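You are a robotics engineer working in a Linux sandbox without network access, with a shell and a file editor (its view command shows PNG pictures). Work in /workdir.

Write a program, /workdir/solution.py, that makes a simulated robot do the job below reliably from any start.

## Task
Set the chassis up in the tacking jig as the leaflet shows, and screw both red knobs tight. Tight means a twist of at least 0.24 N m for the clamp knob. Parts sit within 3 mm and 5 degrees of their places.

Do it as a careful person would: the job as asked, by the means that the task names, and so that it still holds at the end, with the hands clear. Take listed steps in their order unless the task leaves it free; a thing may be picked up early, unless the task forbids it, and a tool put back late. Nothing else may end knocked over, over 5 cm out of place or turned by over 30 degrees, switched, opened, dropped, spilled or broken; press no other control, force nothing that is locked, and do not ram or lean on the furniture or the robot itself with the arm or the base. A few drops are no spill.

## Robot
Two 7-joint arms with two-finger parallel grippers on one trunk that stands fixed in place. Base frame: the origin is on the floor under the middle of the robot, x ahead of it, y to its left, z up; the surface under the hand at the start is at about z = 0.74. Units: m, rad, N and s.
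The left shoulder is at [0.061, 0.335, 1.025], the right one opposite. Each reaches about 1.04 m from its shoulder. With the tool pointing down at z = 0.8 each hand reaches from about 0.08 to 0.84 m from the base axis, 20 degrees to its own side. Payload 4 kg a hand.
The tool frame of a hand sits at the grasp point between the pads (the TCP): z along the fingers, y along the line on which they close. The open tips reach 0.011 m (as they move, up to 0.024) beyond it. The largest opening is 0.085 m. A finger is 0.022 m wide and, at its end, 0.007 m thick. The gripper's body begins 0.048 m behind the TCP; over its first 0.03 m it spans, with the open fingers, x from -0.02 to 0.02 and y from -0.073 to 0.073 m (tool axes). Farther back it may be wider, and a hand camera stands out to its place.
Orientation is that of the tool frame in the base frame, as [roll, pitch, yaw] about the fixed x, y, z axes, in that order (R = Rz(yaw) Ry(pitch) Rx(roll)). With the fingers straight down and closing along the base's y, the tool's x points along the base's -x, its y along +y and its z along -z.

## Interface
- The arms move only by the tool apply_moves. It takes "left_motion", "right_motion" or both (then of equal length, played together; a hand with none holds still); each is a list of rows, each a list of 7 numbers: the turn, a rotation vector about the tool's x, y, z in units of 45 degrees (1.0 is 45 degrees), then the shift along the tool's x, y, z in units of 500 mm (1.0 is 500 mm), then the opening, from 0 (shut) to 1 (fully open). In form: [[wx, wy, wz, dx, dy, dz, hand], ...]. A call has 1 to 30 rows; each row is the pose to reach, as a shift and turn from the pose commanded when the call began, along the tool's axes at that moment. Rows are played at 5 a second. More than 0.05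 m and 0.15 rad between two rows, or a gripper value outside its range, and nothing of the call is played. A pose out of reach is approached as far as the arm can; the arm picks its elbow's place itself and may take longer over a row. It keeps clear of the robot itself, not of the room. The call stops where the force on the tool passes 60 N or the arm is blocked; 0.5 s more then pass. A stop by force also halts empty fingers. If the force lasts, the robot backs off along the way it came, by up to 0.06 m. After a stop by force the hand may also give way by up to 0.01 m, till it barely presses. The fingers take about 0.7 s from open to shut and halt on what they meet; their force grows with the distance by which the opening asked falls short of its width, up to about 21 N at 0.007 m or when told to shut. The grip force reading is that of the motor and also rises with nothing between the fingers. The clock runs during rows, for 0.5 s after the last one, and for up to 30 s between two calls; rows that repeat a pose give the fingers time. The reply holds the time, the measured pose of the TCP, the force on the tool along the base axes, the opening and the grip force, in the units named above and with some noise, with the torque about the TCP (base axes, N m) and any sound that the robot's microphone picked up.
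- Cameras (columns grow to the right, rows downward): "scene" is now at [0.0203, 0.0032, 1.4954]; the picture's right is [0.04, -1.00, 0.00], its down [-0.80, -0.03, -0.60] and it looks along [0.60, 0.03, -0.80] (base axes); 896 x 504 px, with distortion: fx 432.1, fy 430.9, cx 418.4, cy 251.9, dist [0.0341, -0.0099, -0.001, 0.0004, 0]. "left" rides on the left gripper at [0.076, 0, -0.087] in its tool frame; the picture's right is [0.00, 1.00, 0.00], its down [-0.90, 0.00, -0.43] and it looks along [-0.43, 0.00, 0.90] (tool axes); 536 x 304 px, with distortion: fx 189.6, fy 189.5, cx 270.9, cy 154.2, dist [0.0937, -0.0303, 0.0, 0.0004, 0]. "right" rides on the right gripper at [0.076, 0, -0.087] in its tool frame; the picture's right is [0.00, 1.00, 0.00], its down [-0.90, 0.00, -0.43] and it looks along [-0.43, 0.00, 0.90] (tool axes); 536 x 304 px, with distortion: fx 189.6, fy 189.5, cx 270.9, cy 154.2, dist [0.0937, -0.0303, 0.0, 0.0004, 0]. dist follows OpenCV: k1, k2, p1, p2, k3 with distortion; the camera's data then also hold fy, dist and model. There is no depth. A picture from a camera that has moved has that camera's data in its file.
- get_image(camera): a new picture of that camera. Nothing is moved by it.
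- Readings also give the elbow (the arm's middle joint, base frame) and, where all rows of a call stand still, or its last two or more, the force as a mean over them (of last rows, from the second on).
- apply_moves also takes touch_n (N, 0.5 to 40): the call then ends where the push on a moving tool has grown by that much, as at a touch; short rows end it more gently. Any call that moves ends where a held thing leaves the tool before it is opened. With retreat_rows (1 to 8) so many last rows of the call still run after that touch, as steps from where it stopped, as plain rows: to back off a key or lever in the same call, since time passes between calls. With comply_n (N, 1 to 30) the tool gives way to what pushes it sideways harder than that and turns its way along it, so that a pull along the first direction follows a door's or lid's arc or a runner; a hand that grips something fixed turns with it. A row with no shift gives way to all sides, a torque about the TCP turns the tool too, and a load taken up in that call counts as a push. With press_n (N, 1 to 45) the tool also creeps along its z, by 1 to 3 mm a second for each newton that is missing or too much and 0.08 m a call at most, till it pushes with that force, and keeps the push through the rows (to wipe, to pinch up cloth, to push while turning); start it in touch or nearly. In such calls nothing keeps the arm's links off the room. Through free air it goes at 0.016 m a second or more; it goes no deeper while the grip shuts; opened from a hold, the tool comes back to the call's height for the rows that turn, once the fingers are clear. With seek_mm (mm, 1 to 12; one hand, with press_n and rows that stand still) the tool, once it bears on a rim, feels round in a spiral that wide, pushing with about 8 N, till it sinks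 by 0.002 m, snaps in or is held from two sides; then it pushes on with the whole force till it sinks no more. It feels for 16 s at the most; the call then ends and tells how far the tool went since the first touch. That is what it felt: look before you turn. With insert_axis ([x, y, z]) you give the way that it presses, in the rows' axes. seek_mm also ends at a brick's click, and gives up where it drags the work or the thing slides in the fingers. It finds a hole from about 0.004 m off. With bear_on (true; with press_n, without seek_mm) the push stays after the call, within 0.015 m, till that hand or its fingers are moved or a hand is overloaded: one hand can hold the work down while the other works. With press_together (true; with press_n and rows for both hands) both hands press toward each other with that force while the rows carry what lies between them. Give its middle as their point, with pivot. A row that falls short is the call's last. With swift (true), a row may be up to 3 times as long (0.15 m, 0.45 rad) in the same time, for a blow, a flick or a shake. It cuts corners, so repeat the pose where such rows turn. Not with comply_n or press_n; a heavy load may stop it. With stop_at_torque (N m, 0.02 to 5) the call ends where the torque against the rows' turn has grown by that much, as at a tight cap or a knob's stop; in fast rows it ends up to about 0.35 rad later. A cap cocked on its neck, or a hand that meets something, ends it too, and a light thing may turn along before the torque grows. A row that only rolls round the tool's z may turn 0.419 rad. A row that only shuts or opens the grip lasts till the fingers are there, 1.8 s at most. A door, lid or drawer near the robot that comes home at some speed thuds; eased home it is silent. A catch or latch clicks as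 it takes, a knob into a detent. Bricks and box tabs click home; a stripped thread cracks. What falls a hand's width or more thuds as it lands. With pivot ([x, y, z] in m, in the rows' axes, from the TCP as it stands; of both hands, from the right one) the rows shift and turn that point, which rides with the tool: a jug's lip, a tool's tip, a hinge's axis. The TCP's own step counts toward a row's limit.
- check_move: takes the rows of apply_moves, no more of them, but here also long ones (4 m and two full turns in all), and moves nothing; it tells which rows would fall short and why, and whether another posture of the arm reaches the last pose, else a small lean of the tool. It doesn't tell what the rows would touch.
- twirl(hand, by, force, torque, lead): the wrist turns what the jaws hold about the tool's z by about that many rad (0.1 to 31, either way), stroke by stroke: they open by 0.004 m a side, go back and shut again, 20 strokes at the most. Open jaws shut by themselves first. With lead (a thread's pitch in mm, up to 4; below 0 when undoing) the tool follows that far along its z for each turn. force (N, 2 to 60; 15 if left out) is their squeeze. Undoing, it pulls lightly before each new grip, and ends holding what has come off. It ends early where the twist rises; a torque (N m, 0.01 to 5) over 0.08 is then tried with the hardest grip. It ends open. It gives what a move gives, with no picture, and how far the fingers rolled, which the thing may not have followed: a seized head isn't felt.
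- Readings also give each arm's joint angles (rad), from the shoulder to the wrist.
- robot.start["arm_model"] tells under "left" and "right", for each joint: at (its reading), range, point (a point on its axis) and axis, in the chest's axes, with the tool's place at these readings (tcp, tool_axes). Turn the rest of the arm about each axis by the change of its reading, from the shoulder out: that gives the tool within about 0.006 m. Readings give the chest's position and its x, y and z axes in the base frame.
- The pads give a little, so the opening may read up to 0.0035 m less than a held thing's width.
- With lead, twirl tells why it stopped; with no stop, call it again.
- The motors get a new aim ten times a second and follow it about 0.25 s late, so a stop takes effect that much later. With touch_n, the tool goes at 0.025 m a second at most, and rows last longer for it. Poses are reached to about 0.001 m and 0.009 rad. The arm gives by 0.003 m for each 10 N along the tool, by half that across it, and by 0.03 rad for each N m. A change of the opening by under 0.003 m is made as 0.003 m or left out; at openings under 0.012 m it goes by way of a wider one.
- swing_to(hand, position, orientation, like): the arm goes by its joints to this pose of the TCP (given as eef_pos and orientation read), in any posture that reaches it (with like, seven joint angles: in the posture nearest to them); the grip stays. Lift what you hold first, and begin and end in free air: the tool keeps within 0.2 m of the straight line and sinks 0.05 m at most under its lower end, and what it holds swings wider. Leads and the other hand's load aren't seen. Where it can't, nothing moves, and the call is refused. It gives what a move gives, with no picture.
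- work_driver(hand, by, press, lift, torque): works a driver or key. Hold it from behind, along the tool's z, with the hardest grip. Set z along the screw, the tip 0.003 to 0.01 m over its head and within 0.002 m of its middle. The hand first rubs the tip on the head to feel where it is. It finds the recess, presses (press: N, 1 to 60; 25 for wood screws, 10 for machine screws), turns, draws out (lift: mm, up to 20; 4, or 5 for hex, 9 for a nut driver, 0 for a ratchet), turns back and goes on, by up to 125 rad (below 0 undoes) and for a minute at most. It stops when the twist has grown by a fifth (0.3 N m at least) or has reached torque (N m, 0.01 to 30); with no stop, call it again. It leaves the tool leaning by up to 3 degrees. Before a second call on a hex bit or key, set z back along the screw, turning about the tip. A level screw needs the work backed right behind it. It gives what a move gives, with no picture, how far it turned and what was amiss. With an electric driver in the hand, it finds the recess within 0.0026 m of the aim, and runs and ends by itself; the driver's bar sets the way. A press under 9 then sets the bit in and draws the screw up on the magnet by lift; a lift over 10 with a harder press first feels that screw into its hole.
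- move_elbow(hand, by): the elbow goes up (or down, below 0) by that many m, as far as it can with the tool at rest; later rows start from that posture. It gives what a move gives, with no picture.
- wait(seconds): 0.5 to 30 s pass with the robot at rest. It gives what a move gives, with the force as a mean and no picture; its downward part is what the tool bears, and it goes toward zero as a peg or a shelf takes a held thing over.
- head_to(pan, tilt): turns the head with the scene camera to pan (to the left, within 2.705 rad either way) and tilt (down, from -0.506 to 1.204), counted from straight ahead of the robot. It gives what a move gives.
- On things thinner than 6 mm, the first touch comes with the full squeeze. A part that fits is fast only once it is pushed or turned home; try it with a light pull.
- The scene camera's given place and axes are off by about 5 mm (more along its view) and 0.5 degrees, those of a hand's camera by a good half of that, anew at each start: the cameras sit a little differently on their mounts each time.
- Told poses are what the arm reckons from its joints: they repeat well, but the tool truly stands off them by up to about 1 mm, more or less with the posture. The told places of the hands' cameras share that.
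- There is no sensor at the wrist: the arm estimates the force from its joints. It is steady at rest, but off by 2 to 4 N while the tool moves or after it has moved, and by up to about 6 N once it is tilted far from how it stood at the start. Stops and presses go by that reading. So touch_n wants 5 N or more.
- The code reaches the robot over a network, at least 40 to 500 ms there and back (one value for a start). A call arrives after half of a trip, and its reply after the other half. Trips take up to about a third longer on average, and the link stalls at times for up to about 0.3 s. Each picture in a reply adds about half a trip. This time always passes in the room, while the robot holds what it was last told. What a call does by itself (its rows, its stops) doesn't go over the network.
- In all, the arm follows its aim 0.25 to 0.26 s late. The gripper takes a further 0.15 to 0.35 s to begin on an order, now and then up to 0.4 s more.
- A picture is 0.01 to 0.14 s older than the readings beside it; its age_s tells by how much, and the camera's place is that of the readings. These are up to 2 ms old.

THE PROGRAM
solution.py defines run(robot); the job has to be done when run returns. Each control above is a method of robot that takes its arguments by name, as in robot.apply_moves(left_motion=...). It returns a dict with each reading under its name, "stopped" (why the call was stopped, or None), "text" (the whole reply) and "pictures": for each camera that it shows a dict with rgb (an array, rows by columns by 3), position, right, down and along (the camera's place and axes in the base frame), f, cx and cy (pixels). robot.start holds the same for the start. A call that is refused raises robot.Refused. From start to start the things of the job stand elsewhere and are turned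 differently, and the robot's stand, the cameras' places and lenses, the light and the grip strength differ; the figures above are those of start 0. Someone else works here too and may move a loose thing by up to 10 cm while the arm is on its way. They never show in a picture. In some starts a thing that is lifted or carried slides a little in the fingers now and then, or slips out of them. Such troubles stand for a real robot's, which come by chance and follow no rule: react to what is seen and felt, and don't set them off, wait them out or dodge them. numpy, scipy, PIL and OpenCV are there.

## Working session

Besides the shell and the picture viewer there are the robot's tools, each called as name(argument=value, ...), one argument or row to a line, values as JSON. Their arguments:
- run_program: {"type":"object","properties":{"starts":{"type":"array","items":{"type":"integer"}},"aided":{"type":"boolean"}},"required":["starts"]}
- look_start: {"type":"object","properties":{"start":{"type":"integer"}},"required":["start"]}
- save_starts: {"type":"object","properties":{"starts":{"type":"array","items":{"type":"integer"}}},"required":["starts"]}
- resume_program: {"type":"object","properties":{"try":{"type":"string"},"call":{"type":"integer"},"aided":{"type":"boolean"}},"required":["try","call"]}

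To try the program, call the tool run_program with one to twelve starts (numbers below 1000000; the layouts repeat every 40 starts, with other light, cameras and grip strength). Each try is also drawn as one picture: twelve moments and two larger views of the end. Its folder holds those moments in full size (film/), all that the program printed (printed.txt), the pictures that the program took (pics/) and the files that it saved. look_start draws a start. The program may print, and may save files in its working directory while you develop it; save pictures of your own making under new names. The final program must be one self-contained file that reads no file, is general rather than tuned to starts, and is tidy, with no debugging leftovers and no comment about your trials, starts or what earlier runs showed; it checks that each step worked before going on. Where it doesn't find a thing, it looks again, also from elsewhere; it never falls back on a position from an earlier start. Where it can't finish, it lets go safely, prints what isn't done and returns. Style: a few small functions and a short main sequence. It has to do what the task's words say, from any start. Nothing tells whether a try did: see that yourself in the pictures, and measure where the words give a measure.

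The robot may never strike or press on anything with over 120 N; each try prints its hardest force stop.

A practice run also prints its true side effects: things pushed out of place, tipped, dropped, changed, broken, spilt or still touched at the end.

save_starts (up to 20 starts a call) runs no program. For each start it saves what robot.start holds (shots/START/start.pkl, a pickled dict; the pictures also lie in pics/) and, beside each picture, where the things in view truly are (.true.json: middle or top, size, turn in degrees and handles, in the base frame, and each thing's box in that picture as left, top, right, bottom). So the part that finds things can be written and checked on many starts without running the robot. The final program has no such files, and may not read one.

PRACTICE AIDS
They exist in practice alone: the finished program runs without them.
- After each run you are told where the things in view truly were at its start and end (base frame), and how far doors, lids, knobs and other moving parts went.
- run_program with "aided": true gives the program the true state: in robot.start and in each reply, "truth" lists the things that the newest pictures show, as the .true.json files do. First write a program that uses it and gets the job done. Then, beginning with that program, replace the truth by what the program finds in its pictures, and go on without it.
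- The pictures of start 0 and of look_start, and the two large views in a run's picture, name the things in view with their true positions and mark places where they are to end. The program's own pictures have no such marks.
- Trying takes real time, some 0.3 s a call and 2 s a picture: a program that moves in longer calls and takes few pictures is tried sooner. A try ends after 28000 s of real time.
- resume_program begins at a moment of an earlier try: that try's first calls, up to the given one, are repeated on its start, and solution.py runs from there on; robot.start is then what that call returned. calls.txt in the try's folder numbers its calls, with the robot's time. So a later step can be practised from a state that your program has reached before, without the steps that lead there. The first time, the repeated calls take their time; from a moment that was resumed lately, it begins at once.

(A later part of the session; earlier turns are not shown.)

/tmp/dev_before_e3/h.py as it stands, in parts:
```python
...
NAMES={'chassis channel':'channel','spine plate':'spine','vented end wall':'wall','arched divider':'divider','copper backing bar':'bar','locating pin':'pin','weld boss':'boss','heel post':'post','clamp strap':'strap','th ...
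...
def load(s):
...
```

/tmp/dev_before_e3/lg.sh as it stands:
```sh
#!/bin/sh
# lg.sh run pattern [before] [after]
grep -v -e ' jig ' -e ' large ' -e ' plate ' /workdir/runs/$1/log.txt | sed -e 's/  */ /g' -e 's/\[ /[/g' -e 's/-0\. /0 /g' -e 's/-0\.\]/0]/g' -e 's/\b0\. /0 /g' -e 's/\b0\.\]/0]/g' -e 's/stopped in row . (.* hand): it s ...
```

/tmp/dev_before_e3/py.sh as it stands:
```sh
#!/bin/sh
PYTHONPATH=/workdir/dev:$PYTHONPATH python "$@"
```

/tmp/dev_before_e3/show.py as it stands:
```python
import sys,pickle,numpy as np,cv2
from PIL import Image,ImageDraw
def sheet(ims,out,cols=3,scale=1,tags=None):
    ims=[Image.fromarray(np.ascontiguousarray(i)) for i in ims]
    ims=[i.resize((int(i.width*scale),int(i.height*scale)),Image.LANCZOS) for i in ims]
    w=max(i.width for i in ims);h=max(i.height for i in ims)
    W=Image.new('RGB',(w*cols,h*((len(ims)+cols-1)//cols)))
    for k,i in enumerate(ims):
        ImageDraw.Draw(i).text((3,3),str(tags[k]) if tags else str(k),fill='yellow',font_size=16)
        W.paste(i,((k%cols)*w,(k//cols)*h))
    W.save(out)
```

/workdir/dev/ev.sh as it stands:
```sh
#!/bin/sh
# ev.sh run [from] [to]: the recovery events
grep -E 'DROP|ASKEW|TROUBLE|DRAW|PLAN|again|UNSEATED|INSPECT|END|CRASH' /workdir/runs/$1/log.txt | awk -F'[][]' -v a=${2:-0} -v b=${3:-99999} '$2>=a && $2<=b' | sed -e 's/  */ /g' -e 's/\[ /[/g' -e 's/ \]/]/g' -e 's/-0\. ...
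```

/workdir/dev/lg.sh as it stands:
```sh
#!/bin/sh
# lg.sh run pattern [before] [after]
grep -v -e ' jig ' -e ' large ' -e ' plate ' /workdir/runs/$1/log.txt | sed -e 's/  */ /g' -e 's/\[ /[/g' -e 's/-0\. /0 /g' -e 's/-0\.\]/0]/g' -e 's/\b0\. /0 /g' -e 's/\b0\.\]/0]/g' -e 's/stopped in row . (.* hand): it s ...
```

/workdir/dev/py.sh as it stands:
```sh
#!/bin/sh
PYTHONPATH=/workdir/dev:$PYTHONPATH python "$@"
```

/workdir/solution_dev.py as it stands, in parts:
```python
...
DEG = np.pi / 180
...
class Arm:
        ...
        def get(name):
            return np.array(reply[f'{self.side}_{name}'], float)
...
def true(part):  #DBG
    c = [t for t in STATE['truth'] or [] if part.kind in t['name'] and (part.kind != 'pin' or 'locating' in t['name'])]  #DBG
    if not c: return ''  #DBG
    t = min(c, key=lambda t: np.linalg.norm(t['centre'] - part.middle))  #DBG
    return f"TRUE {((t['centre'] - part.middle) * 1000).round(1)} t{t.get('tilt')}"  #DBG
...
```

View /workdir/runs/034_start86/film.png

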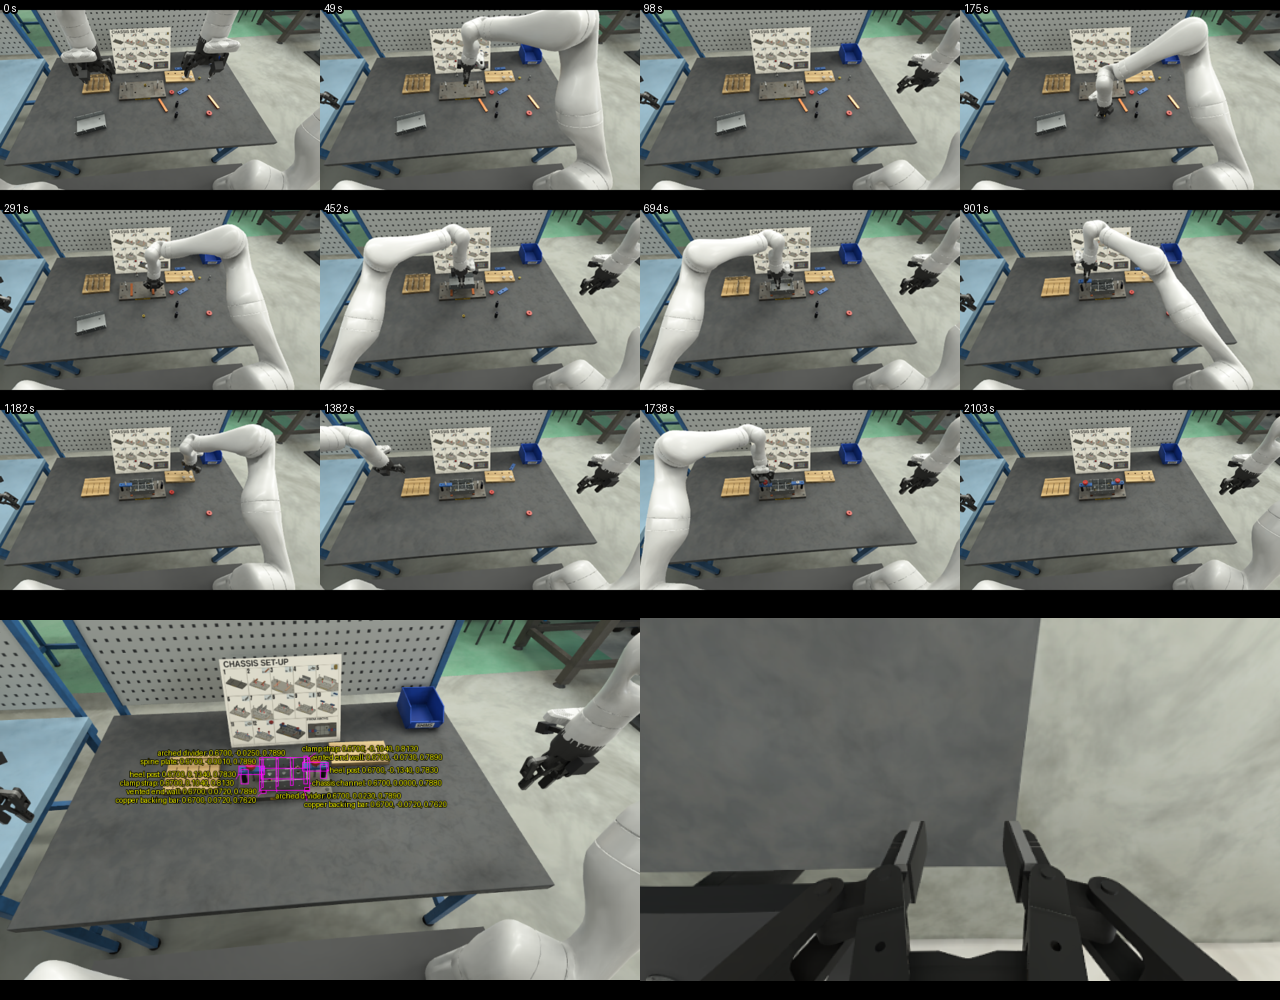

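```bash
cd /workdir/dev; W=200 ./lg.sh 034_start86 "swing (45|30|15)" 0 4; echo; for r in 030 031 032 034; do for d in ../runs/${r}_*; do W=150 ./lg.sh $(basename $d) "swing (45|30|15)" 0 2 | grep -E "PLAN|gap" | awk -v d=$(basename $d) '/PLAN/{match($0,/swing [0-9]+/); s=substr($0,RSTART,RLENGTH); k=$3} /gap/{print d,k,s,$3}'; done; done; for r in 81 84 88 129; do echo == $r; ./ev.sh 034_start$r | grep -E -A2 "TROUBLE" | grep -v again; done
```

```text
[136] PLAN strap right 7.03 lean [30. 30.] head -44 [0 0 7.5] swing 45 from [0.88 -0.38 0.74] to [0.46 0 0.74] stop 1184.2
[136] down [0.19 -0.05 0.1 ] None
[136] gap 0.0 [-1.5 0.1 10.1]
[136] redrive right [-1.27 1.43 -6.04] [0 1.31 -0.45 0.55 0.94 1.09 -1.18]
[136] TROUBLE the fingers did not get hold of the strap 1123.3 1195.7
--
[146] PLAN strap right 5.23 lean [22.5 22.5] head -38 [8. 0 6.5] swing 30 from [0.89 -0.4 0.74] to [0.46 0 0.74] stop 1304.5
[146] down [-0.33 0.18 -0.54] None
[146] gap 0.0253 [-1.4 -0.5 5.9]
[146] TROUBLE the strap slipped out of the fingers 1123.3 1315.7
[150] ASKEW strap 0.9 [882.38 -407.45 744.25] [0 0.01 -1. ] False trace [886.36 -395.85 740. ] 

032_start45 bar swing 45 0.016
032_start47 bar swing 30 0.016
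032_start49 pin swing 30 0.0173
032_start49 pin swing 15 0.0173
032_start49 pin swing 15 0.0164
032_start55 strap swing 45 0.0
032_start55 strap swing 30 0.0248
032_start78 bar swing 15 0.0159
034_start125 bar swing 45 0.0165
034_start80 bar swing 45 0.016
034_start86 strap swing 45 0.0
034_start86 strap swing 30 0.0253
== 81
[36] TROUBLE the bar slipped
[40] ASKEW bar 0.67 [554.82 -22.81 765.46] [-0.02 0.97 -0.24] True tr [619.3 -22.01 755.46] 
--
[122] TROUBLE the strap slipped
[126] ASKEW strap 0.92 [368.55 -171.69 744.22] [-0.01 0 -1.] False tr [363.45 -158.39 740.] 
== 84
[86] TROUBLE the boss slipped
[90] ASKEW boss 0.78 [578.66 -293.38 745.95] [0.01 -0.03 -1.] False tr [613.21 -243.01 740.] 
== 88
[34] TROUBLE the bar slipped
[38] ASKEW bar 0.86 [400.68 -141.35 745.79] [0 0.08 1.] False tr [402.06 -141.09 740.] 
--
[86] TROUBLE the wall slipped
[90] ASKEW wall 0.55 [726.22 394.05 766.63] [0 -0.01 1.] True tr [725.26 394.02 758.] 
--
[138] TROUBLE the strap slipped
[142] ASKEW strap 0.92 [460.97 85.79 744.47] [0 0.03 1.] False tr [472.46 80.48 740.] 
--
[156] TROUBLE the washer slipped
[160] ASKEW washer 0.7 [534.51 -22.03 741.39] [0.13 0.04 0.99] False tr [528.88 -71.64 740.] 
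== 129
[134] TROUBLE the strap is no longer where it was 1389.6 1375.6
[152] PLAN strap left 0.24 lean [0 0] head 22 [0 0 0.5] swing 0 from [0.37 -0.05 0.75] to [0.62 0.2 0.81] seat 1503.5
```

```bash
cd /workdir/dev; cat > t47.py <<'E'
# from the true start places: which parts have no plain grip?
from h import *
for s in range(40):
    J=[json.load(open(f)) for f in sorted(glob.glob(f'/workdir/shots/{s}/pics/*.true.json')+glob.glob(f'/workdir/shots/{s}/*.true.json'))]
    seen=[]
    for j in J:
        for t in (j['things'] if isinstance(j,dict) else j):
            k=NAMES.get(t['name'],t['name'])
            if not any(u['name']==t['name'] and np.allclose(u['centre'],t['centre'],atol=0.003) for u in seen): seen.append(t)
    if s==0: print(seen[0]); print([t['name'] for t in seen])
    o=[]
    for t in seen:
        k=NAMES.get(t['name']); c=np.array(t['centre'])
        if k in ('bar','strap'):
            d=c[:2]-(0.061,-0.335 if c[1]<0 else 0.335); r=np.linalg.norm(d); yaw=t.get('turn',t.get('yaw'))
            a=abs((yaw-np.arctan2(d[1],d[0])/DEG+90)%180-90)
            if r>0.72: o.append(f'{k} {c[:2].round(2)} r{r:.2f} a{a:.0f}')
    print(s,*o,sep=' | ')
E
./py.sh t47.py
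```

```text
{'name': 'chassis channel', 'centre': [0.443, 0.077, 0.76], 'size': [0.16, 0.1, 0.04], 'yaw': -54.0, 'tilt': 0, 'foot_top_z': [0.74, 0.78], 'box': [184, 62, 272, 146]}
['chassis channel', 'spine plate', 'vented end wall', 'arched divider', 'arched divider', 'vented end wall', 'copper backing bar', 'locating pin', 'weld boss', 'heel post', 'clamp strap', 'thick washer', 'copper backing bar', 'locating pin', 'weld boss', 'heel post']
0 | bar [ 0.91 -0.31] r0.85 a2
1 | bar [ 0.88 -0.29] r0.82 a86
2 | bar [0.79 0.  ] r0.80 a5
3
4
5 | bar [ 0.86 -0.3 ] r0.80 a9
6 | strap [ 0.87 -0.31] r0.81 a89
7 | bar [ 0.94 -0.35] r0.88 a40 | bar [ 0.77 -0.06] r0.76 a35
8
9
10
11
12
13
14 | bar [ 0.97 -0.18] r0.93 a68
15
16
17 | bar [0.77 0.11] r0.74 a22
18
19
20
21
22
23
24
25
26
27 | bar [ 0.77 -0.01] r0.78 a11
28 | bar [ 0.81 -0.02] r0.81 a9
29
30 | bar [ 0.86 -0.39] r0.80 a72
31
32
33 | bar [ 0.76 -0.08] r0.74 a37 | strap [ 0.79 -0.49] r0.74 a76
34
35
36
37
38 | bar [ 0.85 -0.28] r0.79 a25
39
```

```bash
cd /workdir; ls dev; wc -l dev/p*.py solution.py; cat dev/build.sh; ls runs | tail -15
```

```text
arm1.py
bak013
bak016
bak018
bak020
bak030
bak032
build.sh
cal0.pkl
core0.py
dbg.py
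e3.py
e33.py
e34.py
e35.py
e36.py
e37.py
e38.py
e4.py
ed.py
ev.sh
fitlib.py
geo.py
h.py
jigs.pkl
lg.sh
lk.py
m1.py
m2.py
p0_head.py
p1_shapes.py
p2_vision.py
p3_arm.py
p4_find.py
p5_plan.py
p6_move.py
p7_survey.py
p8_work.py
p9_debug.py
py.sh
show.py
smoke.py
solution_013.py
solution_016.py
solution_018.py
stats.py
t1.py
t10.py
t11.py
t12.py
t2.py
t20.py
t21.py
t22.py
t23.py
t24.py
t25.py
t26.py
t27.py
t28.py
t3.py
t30.py
t31.py
t32.py
t33.py
t34.py
t35.py
t36.py
t37.py
t38.py
t39.py
t4.py
t40.py
t41.py
t41b.py
t42.py
t43.py
t44.py
t45.py
t46.py
t47.py
t4b.py
t4c.py
t5.py
t6.py
t7.py
t8.py
t9.py
x_drop.py
x_fine.py
x_pinch.py
x_survey.py
    90 dev/p0_head.py
   176 dev/p1_shapes.py
   225 dev/p2_vision.py
   114 dev/p3_arm.py
   274 dev/p4_find.py
   191 dev/p5_plan.py
   125 dev/p6_move.py
   209 dev/p7_survey.py
   588 dev/p8_work.py
    30 dev/p9_debug.py
  2022 solution.py
  4044 total
#!/bin/sh
# build.sh: debug build; build.sh final: strips the #DBG lines
cd /workdir/dev
if [ "$1" = final ]; then cat p[0-8]_*.py | grep -v '#DBG' > ../solution.py; else cat p[0-9]_*.py > ../solution.py; fi
python -c "import ast;ast.parse(open('../solution.py').read())" && wc -l ../solution.py
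032_start64
032_start65
032_start66
032_start78
032_start79
034_start125
034_start129
034_start145
034_start80
034_start81
034_start82
034_start83
034_start84
034_start86
034_start88
```

```bash
cd /workdir/dev; mkdir -p bak034; cp p[0-9]_*.py bak034/; cp ../solution.py bak034/solution_034.py; cat p0_head.py p1_shapes.py
```

```text
import collections
import contextlib
import copy
import functools

import cv2
import numpy as np
from scipy.ndimage import minimum_filter
from scipy.spatial import KDTree
from scipy.spatial.transform import Rotation

X, Y, Z = np.eye(3)
DEG = np.pi / 180
MM = 0.001


class Trouble(Exception):
    """A step did not work out; the caller may look again, first for the part that it concerns, and repeat it."""

    def __init__(self, message, part=None):
        super().__init__(message)
        self.part = part


# ---------------------------------------------------------------- poses

def turn(vector):
    return cv2.Rodrigues(np.asarray(vector, float))[0]


def turn_of(R):
    return Rotation.from_matrix(R).as_rotvec()


def pose(at=(0, 0, 0), R=np.eye(3)):
    T = np.eye(4)
    T[:3, :3], T[:3, 3] = R, at
    return T


def flat(x, y, z, yaw=0.0):
    return pose((x, y, z), turn(yaw * Z))


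def inverse(T):
    return pose(-T[:3, :3].T @ T[:3, 3], T[:3, :3].T)


def apply(T, points):
    return np.asarray(points) @ T[:3, :3].T + T[:3, 3]


def shifted(T, by):
    return pose(T[:3, 3] + by, T[:3, :3])


def turned(T, vector, about):
    return pose(about, turn(vector)) @ pose(-about) @ T


def halfway(A, B):
    return pose((A + B)[:3, 3] / 2, turn(turn_of(B[:3, :3] @ A[:3, :3].T) / 2) @ A[:3, :3])


def yaw_of(T):
    return np.arctan2(T[1, 0], T[0, 0])


def tilt_of(T):
    return np.arccos(np.clip(T[2, 2], -1, 1))


def unit(v):
    return v / (np.linalg.norm(v, axis=-1, keepdims=True) + 1e-12)


def wrap(angle):
    return (angle + np.pi) % (2 * np.pi) - np.pi


def tool_axes(heading, lean=(0, 0, 0)):
    """Fingers down with the camera on the side of `heading`, then leaned by a level turn."""
    return turn(lean) @ turn(heading * Z) @ np.diag([1.0, -1.0, -1.0])


def heading_and_lean(R):
    axis = np.cross(-Z, R[:, 2])
    lean = unit(axis) * np.arctan2(np.linalg.norm(axis), -R[2, 2])
    return yaw_of(turn(-lean) @ R), lean


# ---------------------------------------------------------------- shapes, drawn in mm
# An edge is a row: point, tangent, outward direction, contrast (+1 lighter inside, -1 darker, 0 either).

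def line(a, b, out, contrast=0, step=5):
    a, b = np.array(a) * MM, np.array(b) * MM
    n = int(max(np.linalg.norm(b - a) / (step * MM), 2))
    along = (np.arange(n)[:, None] + 0.5) / n
    return np.c_[a + (b - a) * along, np.tile([*unit(b - a), *out, contrast], (n, 1))]


def ring(x, y, z, radius, contrast=0, n=20):
    angle = np.arange(n)[:, None] * 2 * np.pi / n
    out = np.cos(angle) * X + np.sin(angle) * Y
    return np.c_[([x, y, z] + radius * out) * MM, np.cross(Z, out), out, np.full(n, contrast)]


def frame(x, y, z, hx, hy, contrast=0, step=5):
    return np.vstack([line((x - hx, y + s * hy, z), (x + hx, y + s * hy, z), s * Y, contrast, step) for s in (-1, 1)] +
                     [line((x + s * hx, y - hy, z), (x + s * hx, y + hy, z), s * X, contrast, step) for s in (-1, 1)])


def carried(T, edges):
    R = T[:3, :3].T
    return np.c_[apply(T, edges[:, :3]), edges[:, 3:6] @ R, edges[:, 6:9] @ R, edges[:, 9]]


def box(hx, hy, z0, z1, x=0, y=0):
    return (x, y, (z0 + z1) / 2, hx, hy, abs(z1 - z0) / 2, False)


def rod(radius, z0, z1, x=0, y=0):
    return (x, y, (z0 + z1) / 2, radius, radius, (z1 - z0) / 2, True)


class Shape:
    """Boxes and upright rods, with the edges by which a camera knows them."""

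    def __init__(self, solids, marks=(), face=(), outlined=False, spacing=4):
        self.solids = [(np.array(s[:3]) * MM, np.array(s[3:6]) * MM, s[6]) for s in solids]
        self.marks, self.face = (np.vstack([np.zeros((0, 10)), *edges]) for edges in (marks, face))
        self.outlined = outlined
        self.skins = [self.skin(*solid, spacing * MM) for solid in self.solids]
        self.cloud = np.vstack(self.skins)
        self.height = self.cloud[:, 2].max()
        self.middle = Z * self.height / 2
        self.radius = np.linalg.norm(self.cloud[:, :2], axis=1).max()

    @staticmethod
    def skin(middle, half, is_rod, spacing):
        axes = [np.linspace(-1, 1, int(np.ceil(2 * h / spacing)) + 1) for h in half]
        grid = np.stack(np.meshgrid(*axes), -1).reshape(-1, 3)
        grid = grid[abs(grid).max(1) == 1]
        if is_rod:
            grid[:, :2] = unit(grid[:, :2]) * abs(grid[:, :2]).max(1, keepdims=True)
        return middle + grid * half

    def blocks(self, points, eye, margin=-0.15 * MM):
        """Which of the sight lines from the points to the eye pass through the shape."""
        way = eye - points
        way[abs(way) < 1e-9] = 1e-9
        hit = np.zeros(len(points), bool)
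        for middle, half, is_rod in self.solids:
            p, half = points - middle, half + margin
            t = np.sort([(-half - p) / way, (half - p) / way], axis=0)
            enter, leave = np.maximum(t[0].max(1), 0), np.minimum(t[1].min(1), 1)
            if is_rod:
                a, b = (way[:, :2] ** 2).sum(1), (way[:, :2] * p[:, :2]).sum(1)
                root = np.sqrt(np.maximum(b * b - a * ((p[:, :2] ** 2).sum(1) - half[0] ** 2), 0))
                enter, leave = np.maximum(enter, (-b - root) / a), np.minimum(leave, (root - b) / a)
            hit |= enter < leave
        return hit

    def outline(self, eye):
        """The edges along which the shape stands against its background."""
        edges = []
        for middle, half, is_rod in self.solids:
            (x, y, z), (hx, hy, hz) = middle / MM, half / MM
            if is_rod:
                edges += [ring(x, y, z + s * hz, hx, n=int(8 + 1.6 * hx)) for s in (-1, 1)]
                to_eye = (eye - middle) * (1, 1, 0)
                angle = np.arccos(min(half[0] / np.linalg.norm(to_eye), 1))
                for out in (turn(s * angle * Z) @ unit(to_eye) for s in (-1, 1)):
                    edges.append(line((x, y, z - hz) + hx * out, (x, y, z + hz) + hx * out, out, step=2))
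            else:
                edges += [frame(x, y, z + s * hz, hx, hy, step=3) for s in (-1, 1)]
                edges += [line((x + s * hx, y + t * hy, z - hz), (x + s * hx, y + t * hy, z + hz), X, step=3)
                          for s in (-1, 1) for t in (-1, 1)]
        edges = np.vstack(edges)
        across = unit(np.cross(edges[:, 3:6], edges[:, :3] - eye))
        behind = edges[:, :3] + 0.1 * unit(edges[:, :3] - eye)
        left, right = (self.blocks(behind + s * 0.8 * MM * across, eye, 0) for s in (1, -1))
        edges[:, 6:9] = np.where(left[:, None], -across, across)
        return edges[left != right]

    def edges(self, eye, least_facing):
        """The edges that show from the eye; those in a sheet's face count only if that is turned far enough toward it."""
        edges, sight = self.marks, unit(eye - self.middle)
        if self.outlined:
            grazing = self.solids[0][2] and abs(sight[2]) < 0.35
            edges = self.outline(eye) if grazing else np.vstack([self.outline(eye), edges])
        elif abs(sight[1]) > least_facing:
            edges = np.vstack([edges, carried(pose(np.sign(sight[1]) * MM * Y, turn(90 * DEG * X)), self.face)])
        return edges[~self.blocks(edges[:, :3], eye)]


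def tip_length(gap):
    """How far the finger tips reach beyond the TCP at this opening."""
    return np.sqrt(0.057 ** 2 - (gap / 2 - 0.0055) ** 2) - 0.0323


@functools.cache
def gripper(gap_mm):
    """The pads and the rest of a hand, in the tool frame."""
    tip, inner = tip_length(gap_mm * MM) / MM, gap_mm / 2
    pads, rest = [], [box(20, 42, -100, -48), rod(40, -330, -100), box(10, 18, -118, -82, x=-45),
                      box(18, 15, -116, -83, x=82), box(25, 46, -165, -140, x=58)]
    for s in (-1, 1):
        pads += [box(11, 3.5, tip - 38, tip, y=s * (inner + 3.5)), box(8, 3, tip - 38, tip - 7, y=s * (inner + 9.5))]
        rest.append(box(14, 9, tip - 44, tip - 38, y=s * (inner + 10)))
        for k in range(5):
            near, far = max(inner + 1 - k * inner / 4, 1), min(inner + 39 + 10 * k, 64 + 0.14 * gap_mm)
            rest.append(box(14 + min(4 * k, 6), (far - near) / 2, tip - 56 - 12 * k, tip - 44 - 12 * k, y=s * (far + near) / 2))
    return Shape(pads, spacing=5), Shape(rest, spacing=7.5)


def plate(tabs, body, notch, cut_outs, holes=()):
    """A sheet that stands on its long edge; the cut-outs in its face are chains of corners on its right half."""
    top = [line((s * notch, y, 38), (s * tabs, y, 38), y * Y, step=4) for s in (-1, 1) for y in (-1, 1)]
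    ends = [line((x, -0.6, 38), (x, 0.6, 38), np.sign(x) * X) for x in (-tabs, tabs)]
    face = [ring(x, 20, 0, 7, n=12) for x in holes]
    for chain in [[(tabs, 38), (tabs, 19), (body, 19), (body, 0)], *cut_outs]:
        for (x0, z0), (x1, z1) in zip(chain, chain[1:]):
            face += [line((s * x0, z0, 0), (s * x1, z1, 0), unit(np.array([s * (z0 - z1), x1 - x0, 0])), step=3.5) for s in (-1, 1)]
    return Shape([box(tabs, 1, 19, 38), box(body, 1, 0, 19)], top + ends, face)


def channel_marks():
    marks = [ring(s * 48, s * 24, 2, 4.5) for s in (-1, 1)]
    marks += [line((s * 80, -46, 2), (s * 80, 46, 2), s * X) for s in (-1, 1)]
    for y, out in ((-50, -Y), (-48, Y), (48, -Y), (50, Y)):
        marks += [line((x - 20, y, 40), (x + 20, y, 40), out) for x in (-48, 0, 48)]
    slots = [line((x + s * 1.25, y, 22), (x + s * 1.25, y, 36), -s * X, step=2.5)
             for x in (-72, -24, 24, 72) for y in (-50, -48, 48, 50) for s in (-1, 1)]
    return marks + slots


ROUND, PLATES = ('pin', 'boss', 'post', 'washer', 'knob'), ('wall', 'divider', 'spine')
SHAPES = {
    'jig': Shape([box(155, 75, -20, -4), box(63, 75, -4, 0)] + [box(37, 75, -4, 0, x=s * 118) for s in (-1, 1)] +
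                 [box(82, 9.5, -4, 0, y=s * 65.5) for s in (-1, 1)] + [rod(4, 0, 80, x=s * 104) for s in (-1, 1)] +
                 [rod(7.5, 0, 5, s * 141, t * 61) for s in (-1, 1) for t in (-1, 1)],
                 [frame(0, 0, 0, 154.7, 74.7, step=8)] +
                 [ring(s * x, s * y, 0, 5.5, -1, 16) for s in (-1, 1) for x, y in ((134, 0), (48, 24))], spacing=5),
    'rack': Shape([box(84, 92, 0, 18)], [frame(0, 0, 18, 84, 92, 1, 8)]),
    'block': Shape([box(105, 55, 0, 18)] + [box(5, 20, 18, 26, x, -25) for x in (26, 78)],
                   [frame(0, 0, 18, 105, 55, 1, 8)] + [ring(x, 28, 18, 5.5, -1, 12) for x in (-78, -26, 26, 78)]),
    'leaflet': Shape([box(212, 96, 0, 6, y=95)] + [box(212, 6, 20 * k, 20 * k + 24, y=6 + 11.5 * k) for k in range(13)],
                     [line((-210, 0, 4), (210, 0, 4), -Y, step=12)] +
                     [line((s * 210, 0, 4), (s * 210, 190, 4), s * X) for s in (-1, 1)], spacing=500),
    'bin': Shape([box(68, 102, 0, 90)], [line((s * 63, -40, 85), (s * 63, 95, 85), s * X) for s in (-1, 1)] +
                 [line((-63, 95, 85), (63, 95, 85), Y, step=3)], spacing=500),
    'channel': Shape([box(80, 50, 0, 2)] + [box(80, 1, 0, 40, y=y) for y in (-49, 49)], channel_marks()),
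    'wall': plate(54, 47.5, 3, [[(47, 0), (0, 0)], [(1.3, 19), (1.3, 38)]] +
                  [[(x + 1.5 * s, 20 - 9 * s), (x + 1.5 * s, 20 + 9 * s)] for x in (14, 22, 30, 38) for s in (-1, 1)]),
    'divider': plate(54, 47.5, 3, [[(47, 0), (36, 0), (36, 9), (32, 13), (16, 13), (12, 9), (12, 0), (0, 0)], [(1.3, 19), (1.3, 38)]]),
    'spine': plate(78, 70.5, 0, [[(70, 0), (25.3, 0), (25.3, 19)], [(22.7, 19), (22.7, 0), (0, 0)]], holes=(-48, 0, 48)),
    'bar': Shape([box(55, 8, 0, 12)], [frame(0, 0, z, 55, 8, step=3) for z in (0, 12)], outlined=True),
    'strap': Shape([box(41, 12.5, 0, 10)], [frame(0, 0, z, 41, 12.5, step=4) for z in (0, 10)] +
                   [ring(x, 0, z, 5, -1) for x in (-1, 29) for z in (0, 10)], outlined=True),
    'pin': Shape([rod(5, 0, 12), rod(8, 12, 20), rod(4, 20, 40), rod(2.6, 40, 44)], [ring(0, 0, 20, 8)], outlined=True),
    'boss': Shape([rod(8, 0, 16)], [ring(0, 0, z, r, c) for z in (0, 16) for r, c in ((8, 0), (4.4, -1))], outlined=True),
    'post': Shape([rod(5, 0, 12), rod(9, 12, 60), rod(3.7, 60, 68)], outlined=True),
    'washer': Shape([rod(11.5, 0, 4)], [ring(0, 0, 4, 11.3), ring(0, 0, 4, 4.7)], outlined=True),
    'knob': Shape([rod(8.5, 0, 8), rod(16, 8, 20)], [ring(0, 0, 20, 16), ring(0, 0, 20, 4, -1)], outlined=True),
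}
```

```bash
cd /workdir/dev; cat p2_vision.py p3_arm.py
```

```text
# ---------------------------------------------------------------- pictures

def sample(image, uv):
    uv = uv.astype(np.float32)
    flat_uv = uv.reshape(-1, uv.shape[-2], 2)
    values = cv2.remap(image, flat_uv, None, cv2.INTER_LINEAR, borderMode=cv2.BORDER_CONSTANT)
    return values.reshape(uv.shape[:-1] + image.shape[2:])


def ramp(value, low, high):
    return np.clip((value - low) / (high - low), 0, 1).astype(np.float32)


class View:
    """One picture with its camera. `mount` is the camera's shift and turn from its told place."""

    def __init__(self, picture, mount=np.zeros(6), tool=None, gap=0.085):
        u, _, vt = np.linalg.svd(np.array([picture['right'], picture['down'], picture['along']]).T)
        self.told, self.mount, self.tool, self.gap = pose(picture['position'], u @ vt), mount, tool, gap
        self.focal = np.array([picture['f'], picture.get('fy', picture['f'])])
        self.centre = np.array([picture['cx'], picture['cy']])
        self.dist = np.array(picture.get('dist', np.zeros(5)), float)
        self.rgb = picture['rgb'].astype(np.float32)
        self.size, self.least_facing = np.array(self.rgb.shape[1::-1]), 0.45

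    @property
    def camera(self):
        return self.told @ pose(self.mount[:3], turn(self.mount[3:]))

    @property
    def eye(self):
        return self.camera[:3, 3]

    def project(self, points):
        q = apply(inverse(self.camera), points)
        x, y = np.moveaxis(q[..., :2] / np.maximum(q[..., 2:], 1e-3), -1, 0)
        r = np.minimum(x * x + y * y, 3.0)
        k1, k2, p1, p2, k3 = self.dist
        gain = 1 + r * (k1 + r * (k2 + r * k3))
        uv = [x * gain + 2 * p1 * x * y + p2 * (r + 2 * x * x), y * gain + p1 * (r + 2 * y * y) + 2 * p2 * x * y]
        return np.stack(uv, -1) * self.focal + self.centre

    def rays(self, uv):
        lens = np.c_[np.diag([*self.focal, 0])[:, :2], [*self.centre, 1]]
        xy = cv2.undistortPoints(np.reshape(uv, (-1, 1, 2)).astype(float), lens, self.dist).reshape(-1, 2)
        return np.c_[xy, np.ones(len(xy))] @ self.camera[:3, :3].T

    def on_level(self, uv, z):
        rays = self.rays(uv)
        return self.eye + rays * ((z - self.eye[2]) / np.minimum(rays[:, 2:], -1e-3))

    def behind_hand(self, points, margin):
        if self.tool is None:
            return np.zeros(len(points), bool)
        pads, rest = gripper(round(self.gap / MM))
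        points, eye = apply(inverse(self.tool), points), apply(inverse(self.tool), self.eye)
        eye = eye + 0.03 * unit(points - eye)
        return pads.blocks(points, eye, margin) | rest.blocks(points, eye, margin)

    def clear(self):
        """1 where the picture is not covered by the camera's own hand, else 0."""
        uv = np.stack(np.meshgrid(*(np.arange(1.5, n, 4) for n in self.size)), -1)
        covered = self.behind_hand(self.eye + self.rays(uv), 2 * MM).reshape(uv.shape[:2])
        return cv2.erode(cv2.resize(1 - covered.astype(np.float32), self.size), np.ones((5, 5))).round()

    def shows(self, points):
        return sample(self.clear, self.project(np.reshape(points, (-1, 3)))) > 0.99

    def logs(self):
        """Log colours, counted from the grey of the bench."""
        logs = np.log(self.rgb + 8)
        pixels = logs[::4, ::4][self.clear[::4, ::4] > 0]
        pixels = pixels[np.ptp(pixels, axis=1) <= max(np.percentile(np.ptp(pixels, axis=1), 20), 0.2)]
        return logs - np.median(pixels[pixels.mean(1) <= np.percentile(pixels.mean(1), 70)], axis=0)

    def directions(self):
        """Edge directions as doubled angles, of length 1 where the edge is distinct."""
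        gy, gx = np.gradient(cv2.GaussianBlur(np.log(self.rgb + 25), (0, 0), 0.5), axis=(0, 1))
        doubled = np.dstack([(gx * gx - gy * gy).mean(2), 2 * (gx * gy).mean(2)])
        return doubled / ((gx * gx + gy * gy).mean(2, keepdims=True) + 0.035 ** 2)

    def colours(self):
        """How much each pixel looks like each material, from 0 to 255."""
        logs = self.logs()
        light, warm, yellow = logs.mean(2), logs[..., 0] - logs[..., 1], logs[..., 1] - logs[..., 2]
        around = cv2.medianBlur(np.clip(128 + 60 * light, 0, 255).astype(np.uint8), 5) / np.float32(60)
        speckle = cv2.GaussianBlur(abs(light + 128 / 60 - around), (0, 0), 2)
        grey = ramp(-abs(warm + yellow), -0.4, -0.2) * ramp(light, -1.0, -0.6)
        shares = {'blue': ramp(-warm - yellow, 0.25, 0.5),
                  'red': ramp(warm - 1.5 * abs(yellow), 0.12, 0.3),
                  'copper': ramp(warm - 0.35 * yellow, 0.06, 0.2) * ramp(yellow, 0.15, 0.27),
                  'brass': ramp(yellow - warm, 0.28, 0.42),
                  'black': ramp(-light, 0.5, 0.9) * ramp(-abs(warm + yellow), -0.7, -0.4),
                  'steel': ramp(speckle, 0.01, 0.05) * grey, 'grey': grey}
        return {name: (255 * share).round().astype(np.uint8) for name, share in shares.items()}

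    def colour(self, name, uv):
        return sample(self.colours[name], uv) / np.float32(255)


# ---------------------------------------------------------------- fitting edges

def find_edges(view, edges, reach):
    """Looks across each edge for the nearest strong step; gives normals, the steps' offsets and weights."""
    uv = view.project(edges[:, :3])
    along = unit(view.project(edges[:, :3] + 1e-4 * edges[:, 3:6]) - uv)
    normal = along[:, ::-1] * (1, -1)
    outward = view.project(edges[:, :3] + 1e-4 * edges[:, 6:9]) - uv
    normal[(outward * normal).sum(1) < 0] *= -1
    s = np.arange(-reach - 1, reach + 1.01, 0.5)
    spots = uv[:, None] + s[:, None] * normal[:, None]
    profile = sum(sample(view.rgb, spots + k * along[:, None]) for k in (-0.8, 0, 0.8)) / 3
    drop = profile[:, :-2] - profile[:, 2:]
    step = np.where(edges[:, 9:] == 0, np.sqrt((drop ** 2).mean(2)), drop.mean(2) * edges[:, 9:])
    before, here, after = step[:, :-2], step[:, 1:-1], step[:, 2:]
    merit = np.sqrt(np.maximum(here, 0)) * (here >= before) * (here > after) * np.exp(-0.5 * (s[2:-2] / reach) ** 2)
    best = np.arange(len(uv)), merit.argmax(1)
    bend = np.minimum(before[best] - 2 * here[best] + after[best], -1e-6)
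    offset = s[2:-2][best[1]] + np.clip(0.25 * (before[best] - after[best]) / bend, -0.5, 0.5)
    weight = np.clip((here[best] - 2.5) / 8, 0, 1) * (merit[best] > 0)
    return normal, (uv * normal).sum(1) + offset, weight


def fit(views, edges_of, points_of, start, spread, reaches):
    """Bends parameters until modelled edges lie on the pictures' edges.

    edges_of(x, view) gives the visible edges, points_of(x, view, points) carries them to the base frame.
    Returns the parameters and the share of edges that were found in their place.
    """
    x, share = np.array(start, float), 0.0
    for reach in reaches:
        rows = []
        for view in views:
            edges = edges_of(x, view)
            if len(edges) < 4:
                continue
            normal, target, weight = find_edges(view, carried(points_of(x, view), edges), reach)
            miss = [(view.project(apply(points_of(x + dx, view), edges[:, :3])) * normal).sum(1) - target
                    for dx in (*np.diag(spread) * 1e-3, 0)]
            swell = 0.4 * (edges[:, 9] >= 0)  # blur makes an outline look a little too wide or too narrow
            rows.append(np.c_[(np.array(miss[:-1]) - miss[-1]).T * 1e3, swell, miss[-1], weight])
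        if not rows:
            return x, 0.0
        rows = np.vstack(rows)
        J, miss, weight, step = rows[:, :-2], rows[:, -2], rows[:, -1], np.zeros(len(x) + 1)
        for scale in np.geomspace(0.6 * reach, max(0.15 * reach, 0.45), 6):
            w = weight / (1 + ((miss + J @ step) / scale) ** 2) ** 2 / 0.5 ** 2
            step = -np.linalg.solve(J.T @ (J * w[:, None]) + np.eye(len(step)), J.T @ (w * miss) + [*(x - start) / spread, 0])
        x = x + step[:-1] * spread
        share = np.mean((weight > 0.1) & (abs(miss + J @ step) < 0.8))
    return x, share


def visible_edges(kind, T, view, others=()):
    """The edges of a thing at T, in its own frame, that neither the hand nor other things hide."""
    edges = SHAPES[kind].edges(apply(inverse(T), view.eye), view.least_facing)
    points = apply(T, edges[:, :3])
    uv = view.project(points)
    seen = ((uv > 6) & (uv < view.size - 6)).all(1) & ~view.behind_hand(points, 1.5 * MM)
    for other in others:
        back = inverse(other.T)
        seen &= ~SHAPES[other.kind].blocks(apply(back, points), apply(back, view.eye))
    return edges[seen]


def fit_pose(kind, T, views, spread, reaches=(5, 3, 2, 2), others=(), axes=np.eye(3)):
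    """Refines T by a shift and a turn in `axes`; spread gives their likely sizes in mm and degrees."""
    middle = apply(T, SHAPES[kind].middle)

    def placed(x, view=None):
        return shifted(turned(T, axes @ x[3:], middle), axes @ x[:3])

    spread = np.maximum(spread, 1e-3) * np.repeat([MM, DEG], 3)
    x, share = fit(views, lambda x, view: visible_edges(kind, placed(x), view, others), placed, np.zeros(6), spread, reaches)
    return placed(x), share


# ---------------------------------------------------------------- searching the bench

CELL = 3 * MM
BENCH = np.stack(np.meshgrid(np.arange(0.2, 1.2, CELL), np.arange(-0.75, 0.7, CELL), indexing='ij'), -1)


def level(z):
    return np.dstack([BENCH, np.full(BENCH.shape[:2], z)])


def edge_map(views, z):
    """Edge directions on the level z (as doubled angles), averaged over the views."""
    total, count = 0, 0.3
    for view in views:
        uv = view.project(level(z))
        gray = cv2.GaussianBlur(np.log(sample(view.rgb, uv).mean(2) + 15), (0, 0), 0.7)
        valid = cv2.erode(sample(view.clear, uv), np.ones((5, 5))) > 0.99
        weight = valid * np.minimum(view.focal[0] * CELL / np.linalg.norm(level(z) - view.eye, axis=2) / 1.5, 1) ** 2
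        gx, gy = np.gradient(gray)
        total = total + weight * (gx + 1j * gy) ** 2 / (gx * gx + gy * gy + 0.025 ** 2)
        count = count + weight
    return cv2.GaussianBlur(np.dstack([total.real / count, total.imag / count]).astype(np.float32), (0, 0), 0.8)


def search_bench(edges, views, z, yaws, allowed=1):
    """The best allowed place on the bench for level edges whose frame lies at height z, with its score."""
    edges = edges[abs(edges[:, 5]) < 0.5]
    heights = edges[:, 2].round(4)
    maps = {h: edge_map(views, z + h) for h in np.unique(heights)}
    half = int(np.linalg.norm(edges[:, :2], axis=1).max() / CELL) + 2
    best = (-1, None)
    for yaw in yaws:
        turned, score = carried(flat(0, 0, 0, yaw * DEG), edges), 0
        for h, directions in maps.items():
            chosen = turned[heights == h]
            doubled = (chosen[:, 6] + 1j * chosen[:, 7]) ** 2
            kernel = np.zeros((2 * half + 1, 2 * half + 1, 2), np.float32)
            np.add.at(kernel, tuple((chosen[:, :2] / CELL + half).round().astype(int).T), np.c_[doubled.real, doubled.imag])
            score = score + sum(cv2.filter2D(directions[..., k], -1, kernel[..., k], borderType=cv2.BORDER_CONSTANT) for k in (0, 1))
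        score = score * allowed / len(edges)
        cell = np.unravel_index(score.argmax(), score.shape)
        best = max(best, (score[cell], flat(*BENCH[cell], z, yaw * DEG)), key=lambda found: found[0])
    return best



# ---------------------------------------------------------------- arms

UPPER_ARM, FOREARM, WRIST_TO_TCP, REACH = 0.4208, 0.3143, 0.3095, 0.728
WIDE, CAMERA_PLACE = 0.085, (0.0764, 0, -0.0866)
EASY_POSTURE = [-1.05, 0.57, -0.63, 1.52, 0.35, 1.17, 0.35]


class Arm:
    """One arm: where it is, what it can reach, and its plain moves."""

    def __init__(self, robot, side):
        self.robot, self.side, self.sign = robot, side, 1 if side == 'left' else -1
        self.shoulder = np.add(robot.start['chest position'], robot.start['arm_model'][side]['point'][1])
        self.home, self.parked = pose((0.44, self.sign * 0.62, 0.95), tool_axes(0)), False
        self.mount, self.bias = np.zeros(6), np.zeros(3)
        self.load, self.hold = None, None
        self.read(robot.start)
        self.aim, self.opening = self.T.copy(), min(self.gap, WIDE)
        self.tool_from_camera = inverse(pose(CAMERA_PLACE, self.T[:3, :3].T @ View(robot.start['pictures'][side]).told[:3, :3]))

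    def read(self, reply):
        def get(name):
            return np.array(reply[f'{self.side}_{name}'], float)
        self.T = pose(get('eef_pos') + self.bias, Rotation.from_euler('xyz', get('orientation')).as_matrix())
        self.gap, self.joints = float(get('finger_gap')), get('joint angles')
        self.force, self.reply = get('ft_force'), reply  #DBG

    def wrist(self, T):
        return T[..., :3, 3] - WRIST_TO_TCP * T[..., :3, 2] - self.shoulder

    def elbow(self, T):
        wrist = self.wrist(T)
        reach = np.linalg.norm(wrist, axis=-1, keepdims=True)
        along = np.minimum((reach ** 2 + UPPER_ARM ** 2 - FOREARM ** 2) / (2 * reach), UPPER_ARM)
        return along * wrist / reach + np.sqrt(UPPER_ARM ** 2 - along ** 2) * unit(Z - wrist * wrist[..., 2:] / reach ** 2)

    def posture(self, T):
        """Shoulder-to-wrist distance, wrist bend and hand roll at tool poses, with the elbow up."""
        wrist = self.wrist(T)
        x, y, z = np.einsum('...i,...ij->j...', unit(wrist - self.elbow(T)), T[..., :3, :3])
        return np.linalg.norm(wrist, axis=-1), np.arccos(np.clip(z, -1, 1)), np.arctan2(y, x)

    def elbow_lead(self, T):
        """How far the elbow is out from over the shoulder, where the arm may turn into its mirrored posture."""
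        return (self.elbow(T) * unit(self.wrist(T) * (1, 1, 0))).sum(-1)

    def reaches(self, T, slack=0.0):
        reach, bend, roll = self.posture(T)
        return ((0.27 < reach) & (reach < REACH + 1e-4) & (18 * DEG - slack < bend) & (bend < 112 * DEG + slack / 2) &
                (abs(roll) < 142 * DEG + 2 * slack))

    def drawn_in(self, T):
        """T, moved level toward the shoulder if it lies beyond reach."""
        wrist = self.wrist(T)
        excess = np.linalg.norm(wrist[:2]) - np.sqrt(REACH ** 2 - wrist[2] ** 2)
        return shifted(T, -max(excess, 0) * unit(wrist * (1, 1, 0)))

    def between(self, A, B, step=0.04):
        """Rows from A to B that turn the hand the way round that its last joint allows."""
        (h0, l0), (h1, l1) = heading_and_lean(A[:3, :3]), heading_and_lean(B[:3, :3])
        rolled = -self.sign * self.joints[6] if A is self.aim else 0
        roll = rolled + wrap(self.posture(A)[2] - rolled)
        free = self.posture(B)[2] - roll
        spin = free + wrap(h1 - h0 - free)
        n = int(max(np.linalg.norm(B[:3, 3] - A[:3, 3]) / step, np.hypot(spin, np.linalg.norm(l1 - l0)) / 0.125)) + 1
        return [self.drawn_in(pose(A[:3, 3] + (B[:3, 3] - A[:3, 3]) * t, tool_axes(h0 + spin * t, l0 + (l1 - l0) * t)))
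                for t in np.arange(1, n + 1) / n]

    def call(self, control, aim=None, **arguments):
        """Calls a control that is to end at the aim, if it has one; tells why the robot stopped it, if it did."""
        try:
            reply = getattr(self.robot, control)(**arguments)
        except self.robot.Refused as refusal:
            raise Trouble(f'the robot refused a move: {refusal}') from None
        self.read(reply)
        arrived = aim is not None and not reply['stopped'] and abs(self.T - aim)[:3, 3].max() < 4 * MM
        self.aim = aim.copy() if arrived else self.T
        return reply['stopped']

    def play(self, path, **options):
        """Plays tool poses as rows; tells why the robot stopped them, if it did."""
        for poses in np.array_split(path, -(-len(path) // 24)):
            steps = inverse(self.aim) @ poses
            rows = np.c_[turn_of(steps[:, :3, :3]) / (45 * DEG), steps[:, :3, 3] / 0.5, np.full(len(steps), self.opening / WIDE)]
            aim = None if 'press_n' in options else poses[-1]
            stopped = self.call('apply_moves', aim, **{f'{self.side}_motion': rows.tolist()}, **options)
            if self.load and self.gap < MM:
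                part, self.load = self.load, None  # the arm has gone on for some rows since
                passed = poses[:np.linalg.norm((poses - self.T)[:, :3, 3], axis=1).argmin()]
                part.T, part.trail = self.T @ self.hold, list(passed[-3::-3][:2] @ self.hold)
                raise Trouble(f'the {part.kind} slipped out of the fingers', part)
            if stopped or self.aim is self.T:
                return stopped

    def move(self, T, step=0.04, **options):
        return self.play(self.between(self.aim, T, step), **options)

    def grip(self, opening):
        self.opening = min(opening, WIDE)
        self.play([self.aim])

    def swing_home(self):
        self.call('swing_to', hand=self.side, position=self.home[:3, 3].tolist(), orientation=[np.pi, 0, 0],
                  like=EASY_POSTURE)

    def look(self):
        """A view from the hand; the readings are from then on counted as the camera's told place has them."""
        view = View(self.robot.get_image(camera=self.side)['pictures'][self.side], self.mount, gap=self.gap)
        view.tool = view.told @ self.tool_from_camera
        change = 0.7 * (view.tool - self.T)[:3, 3]
        self.bias, self.aim, self.T = self.bias + change, shifted(self.aim, change), view.tool
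        return view
```

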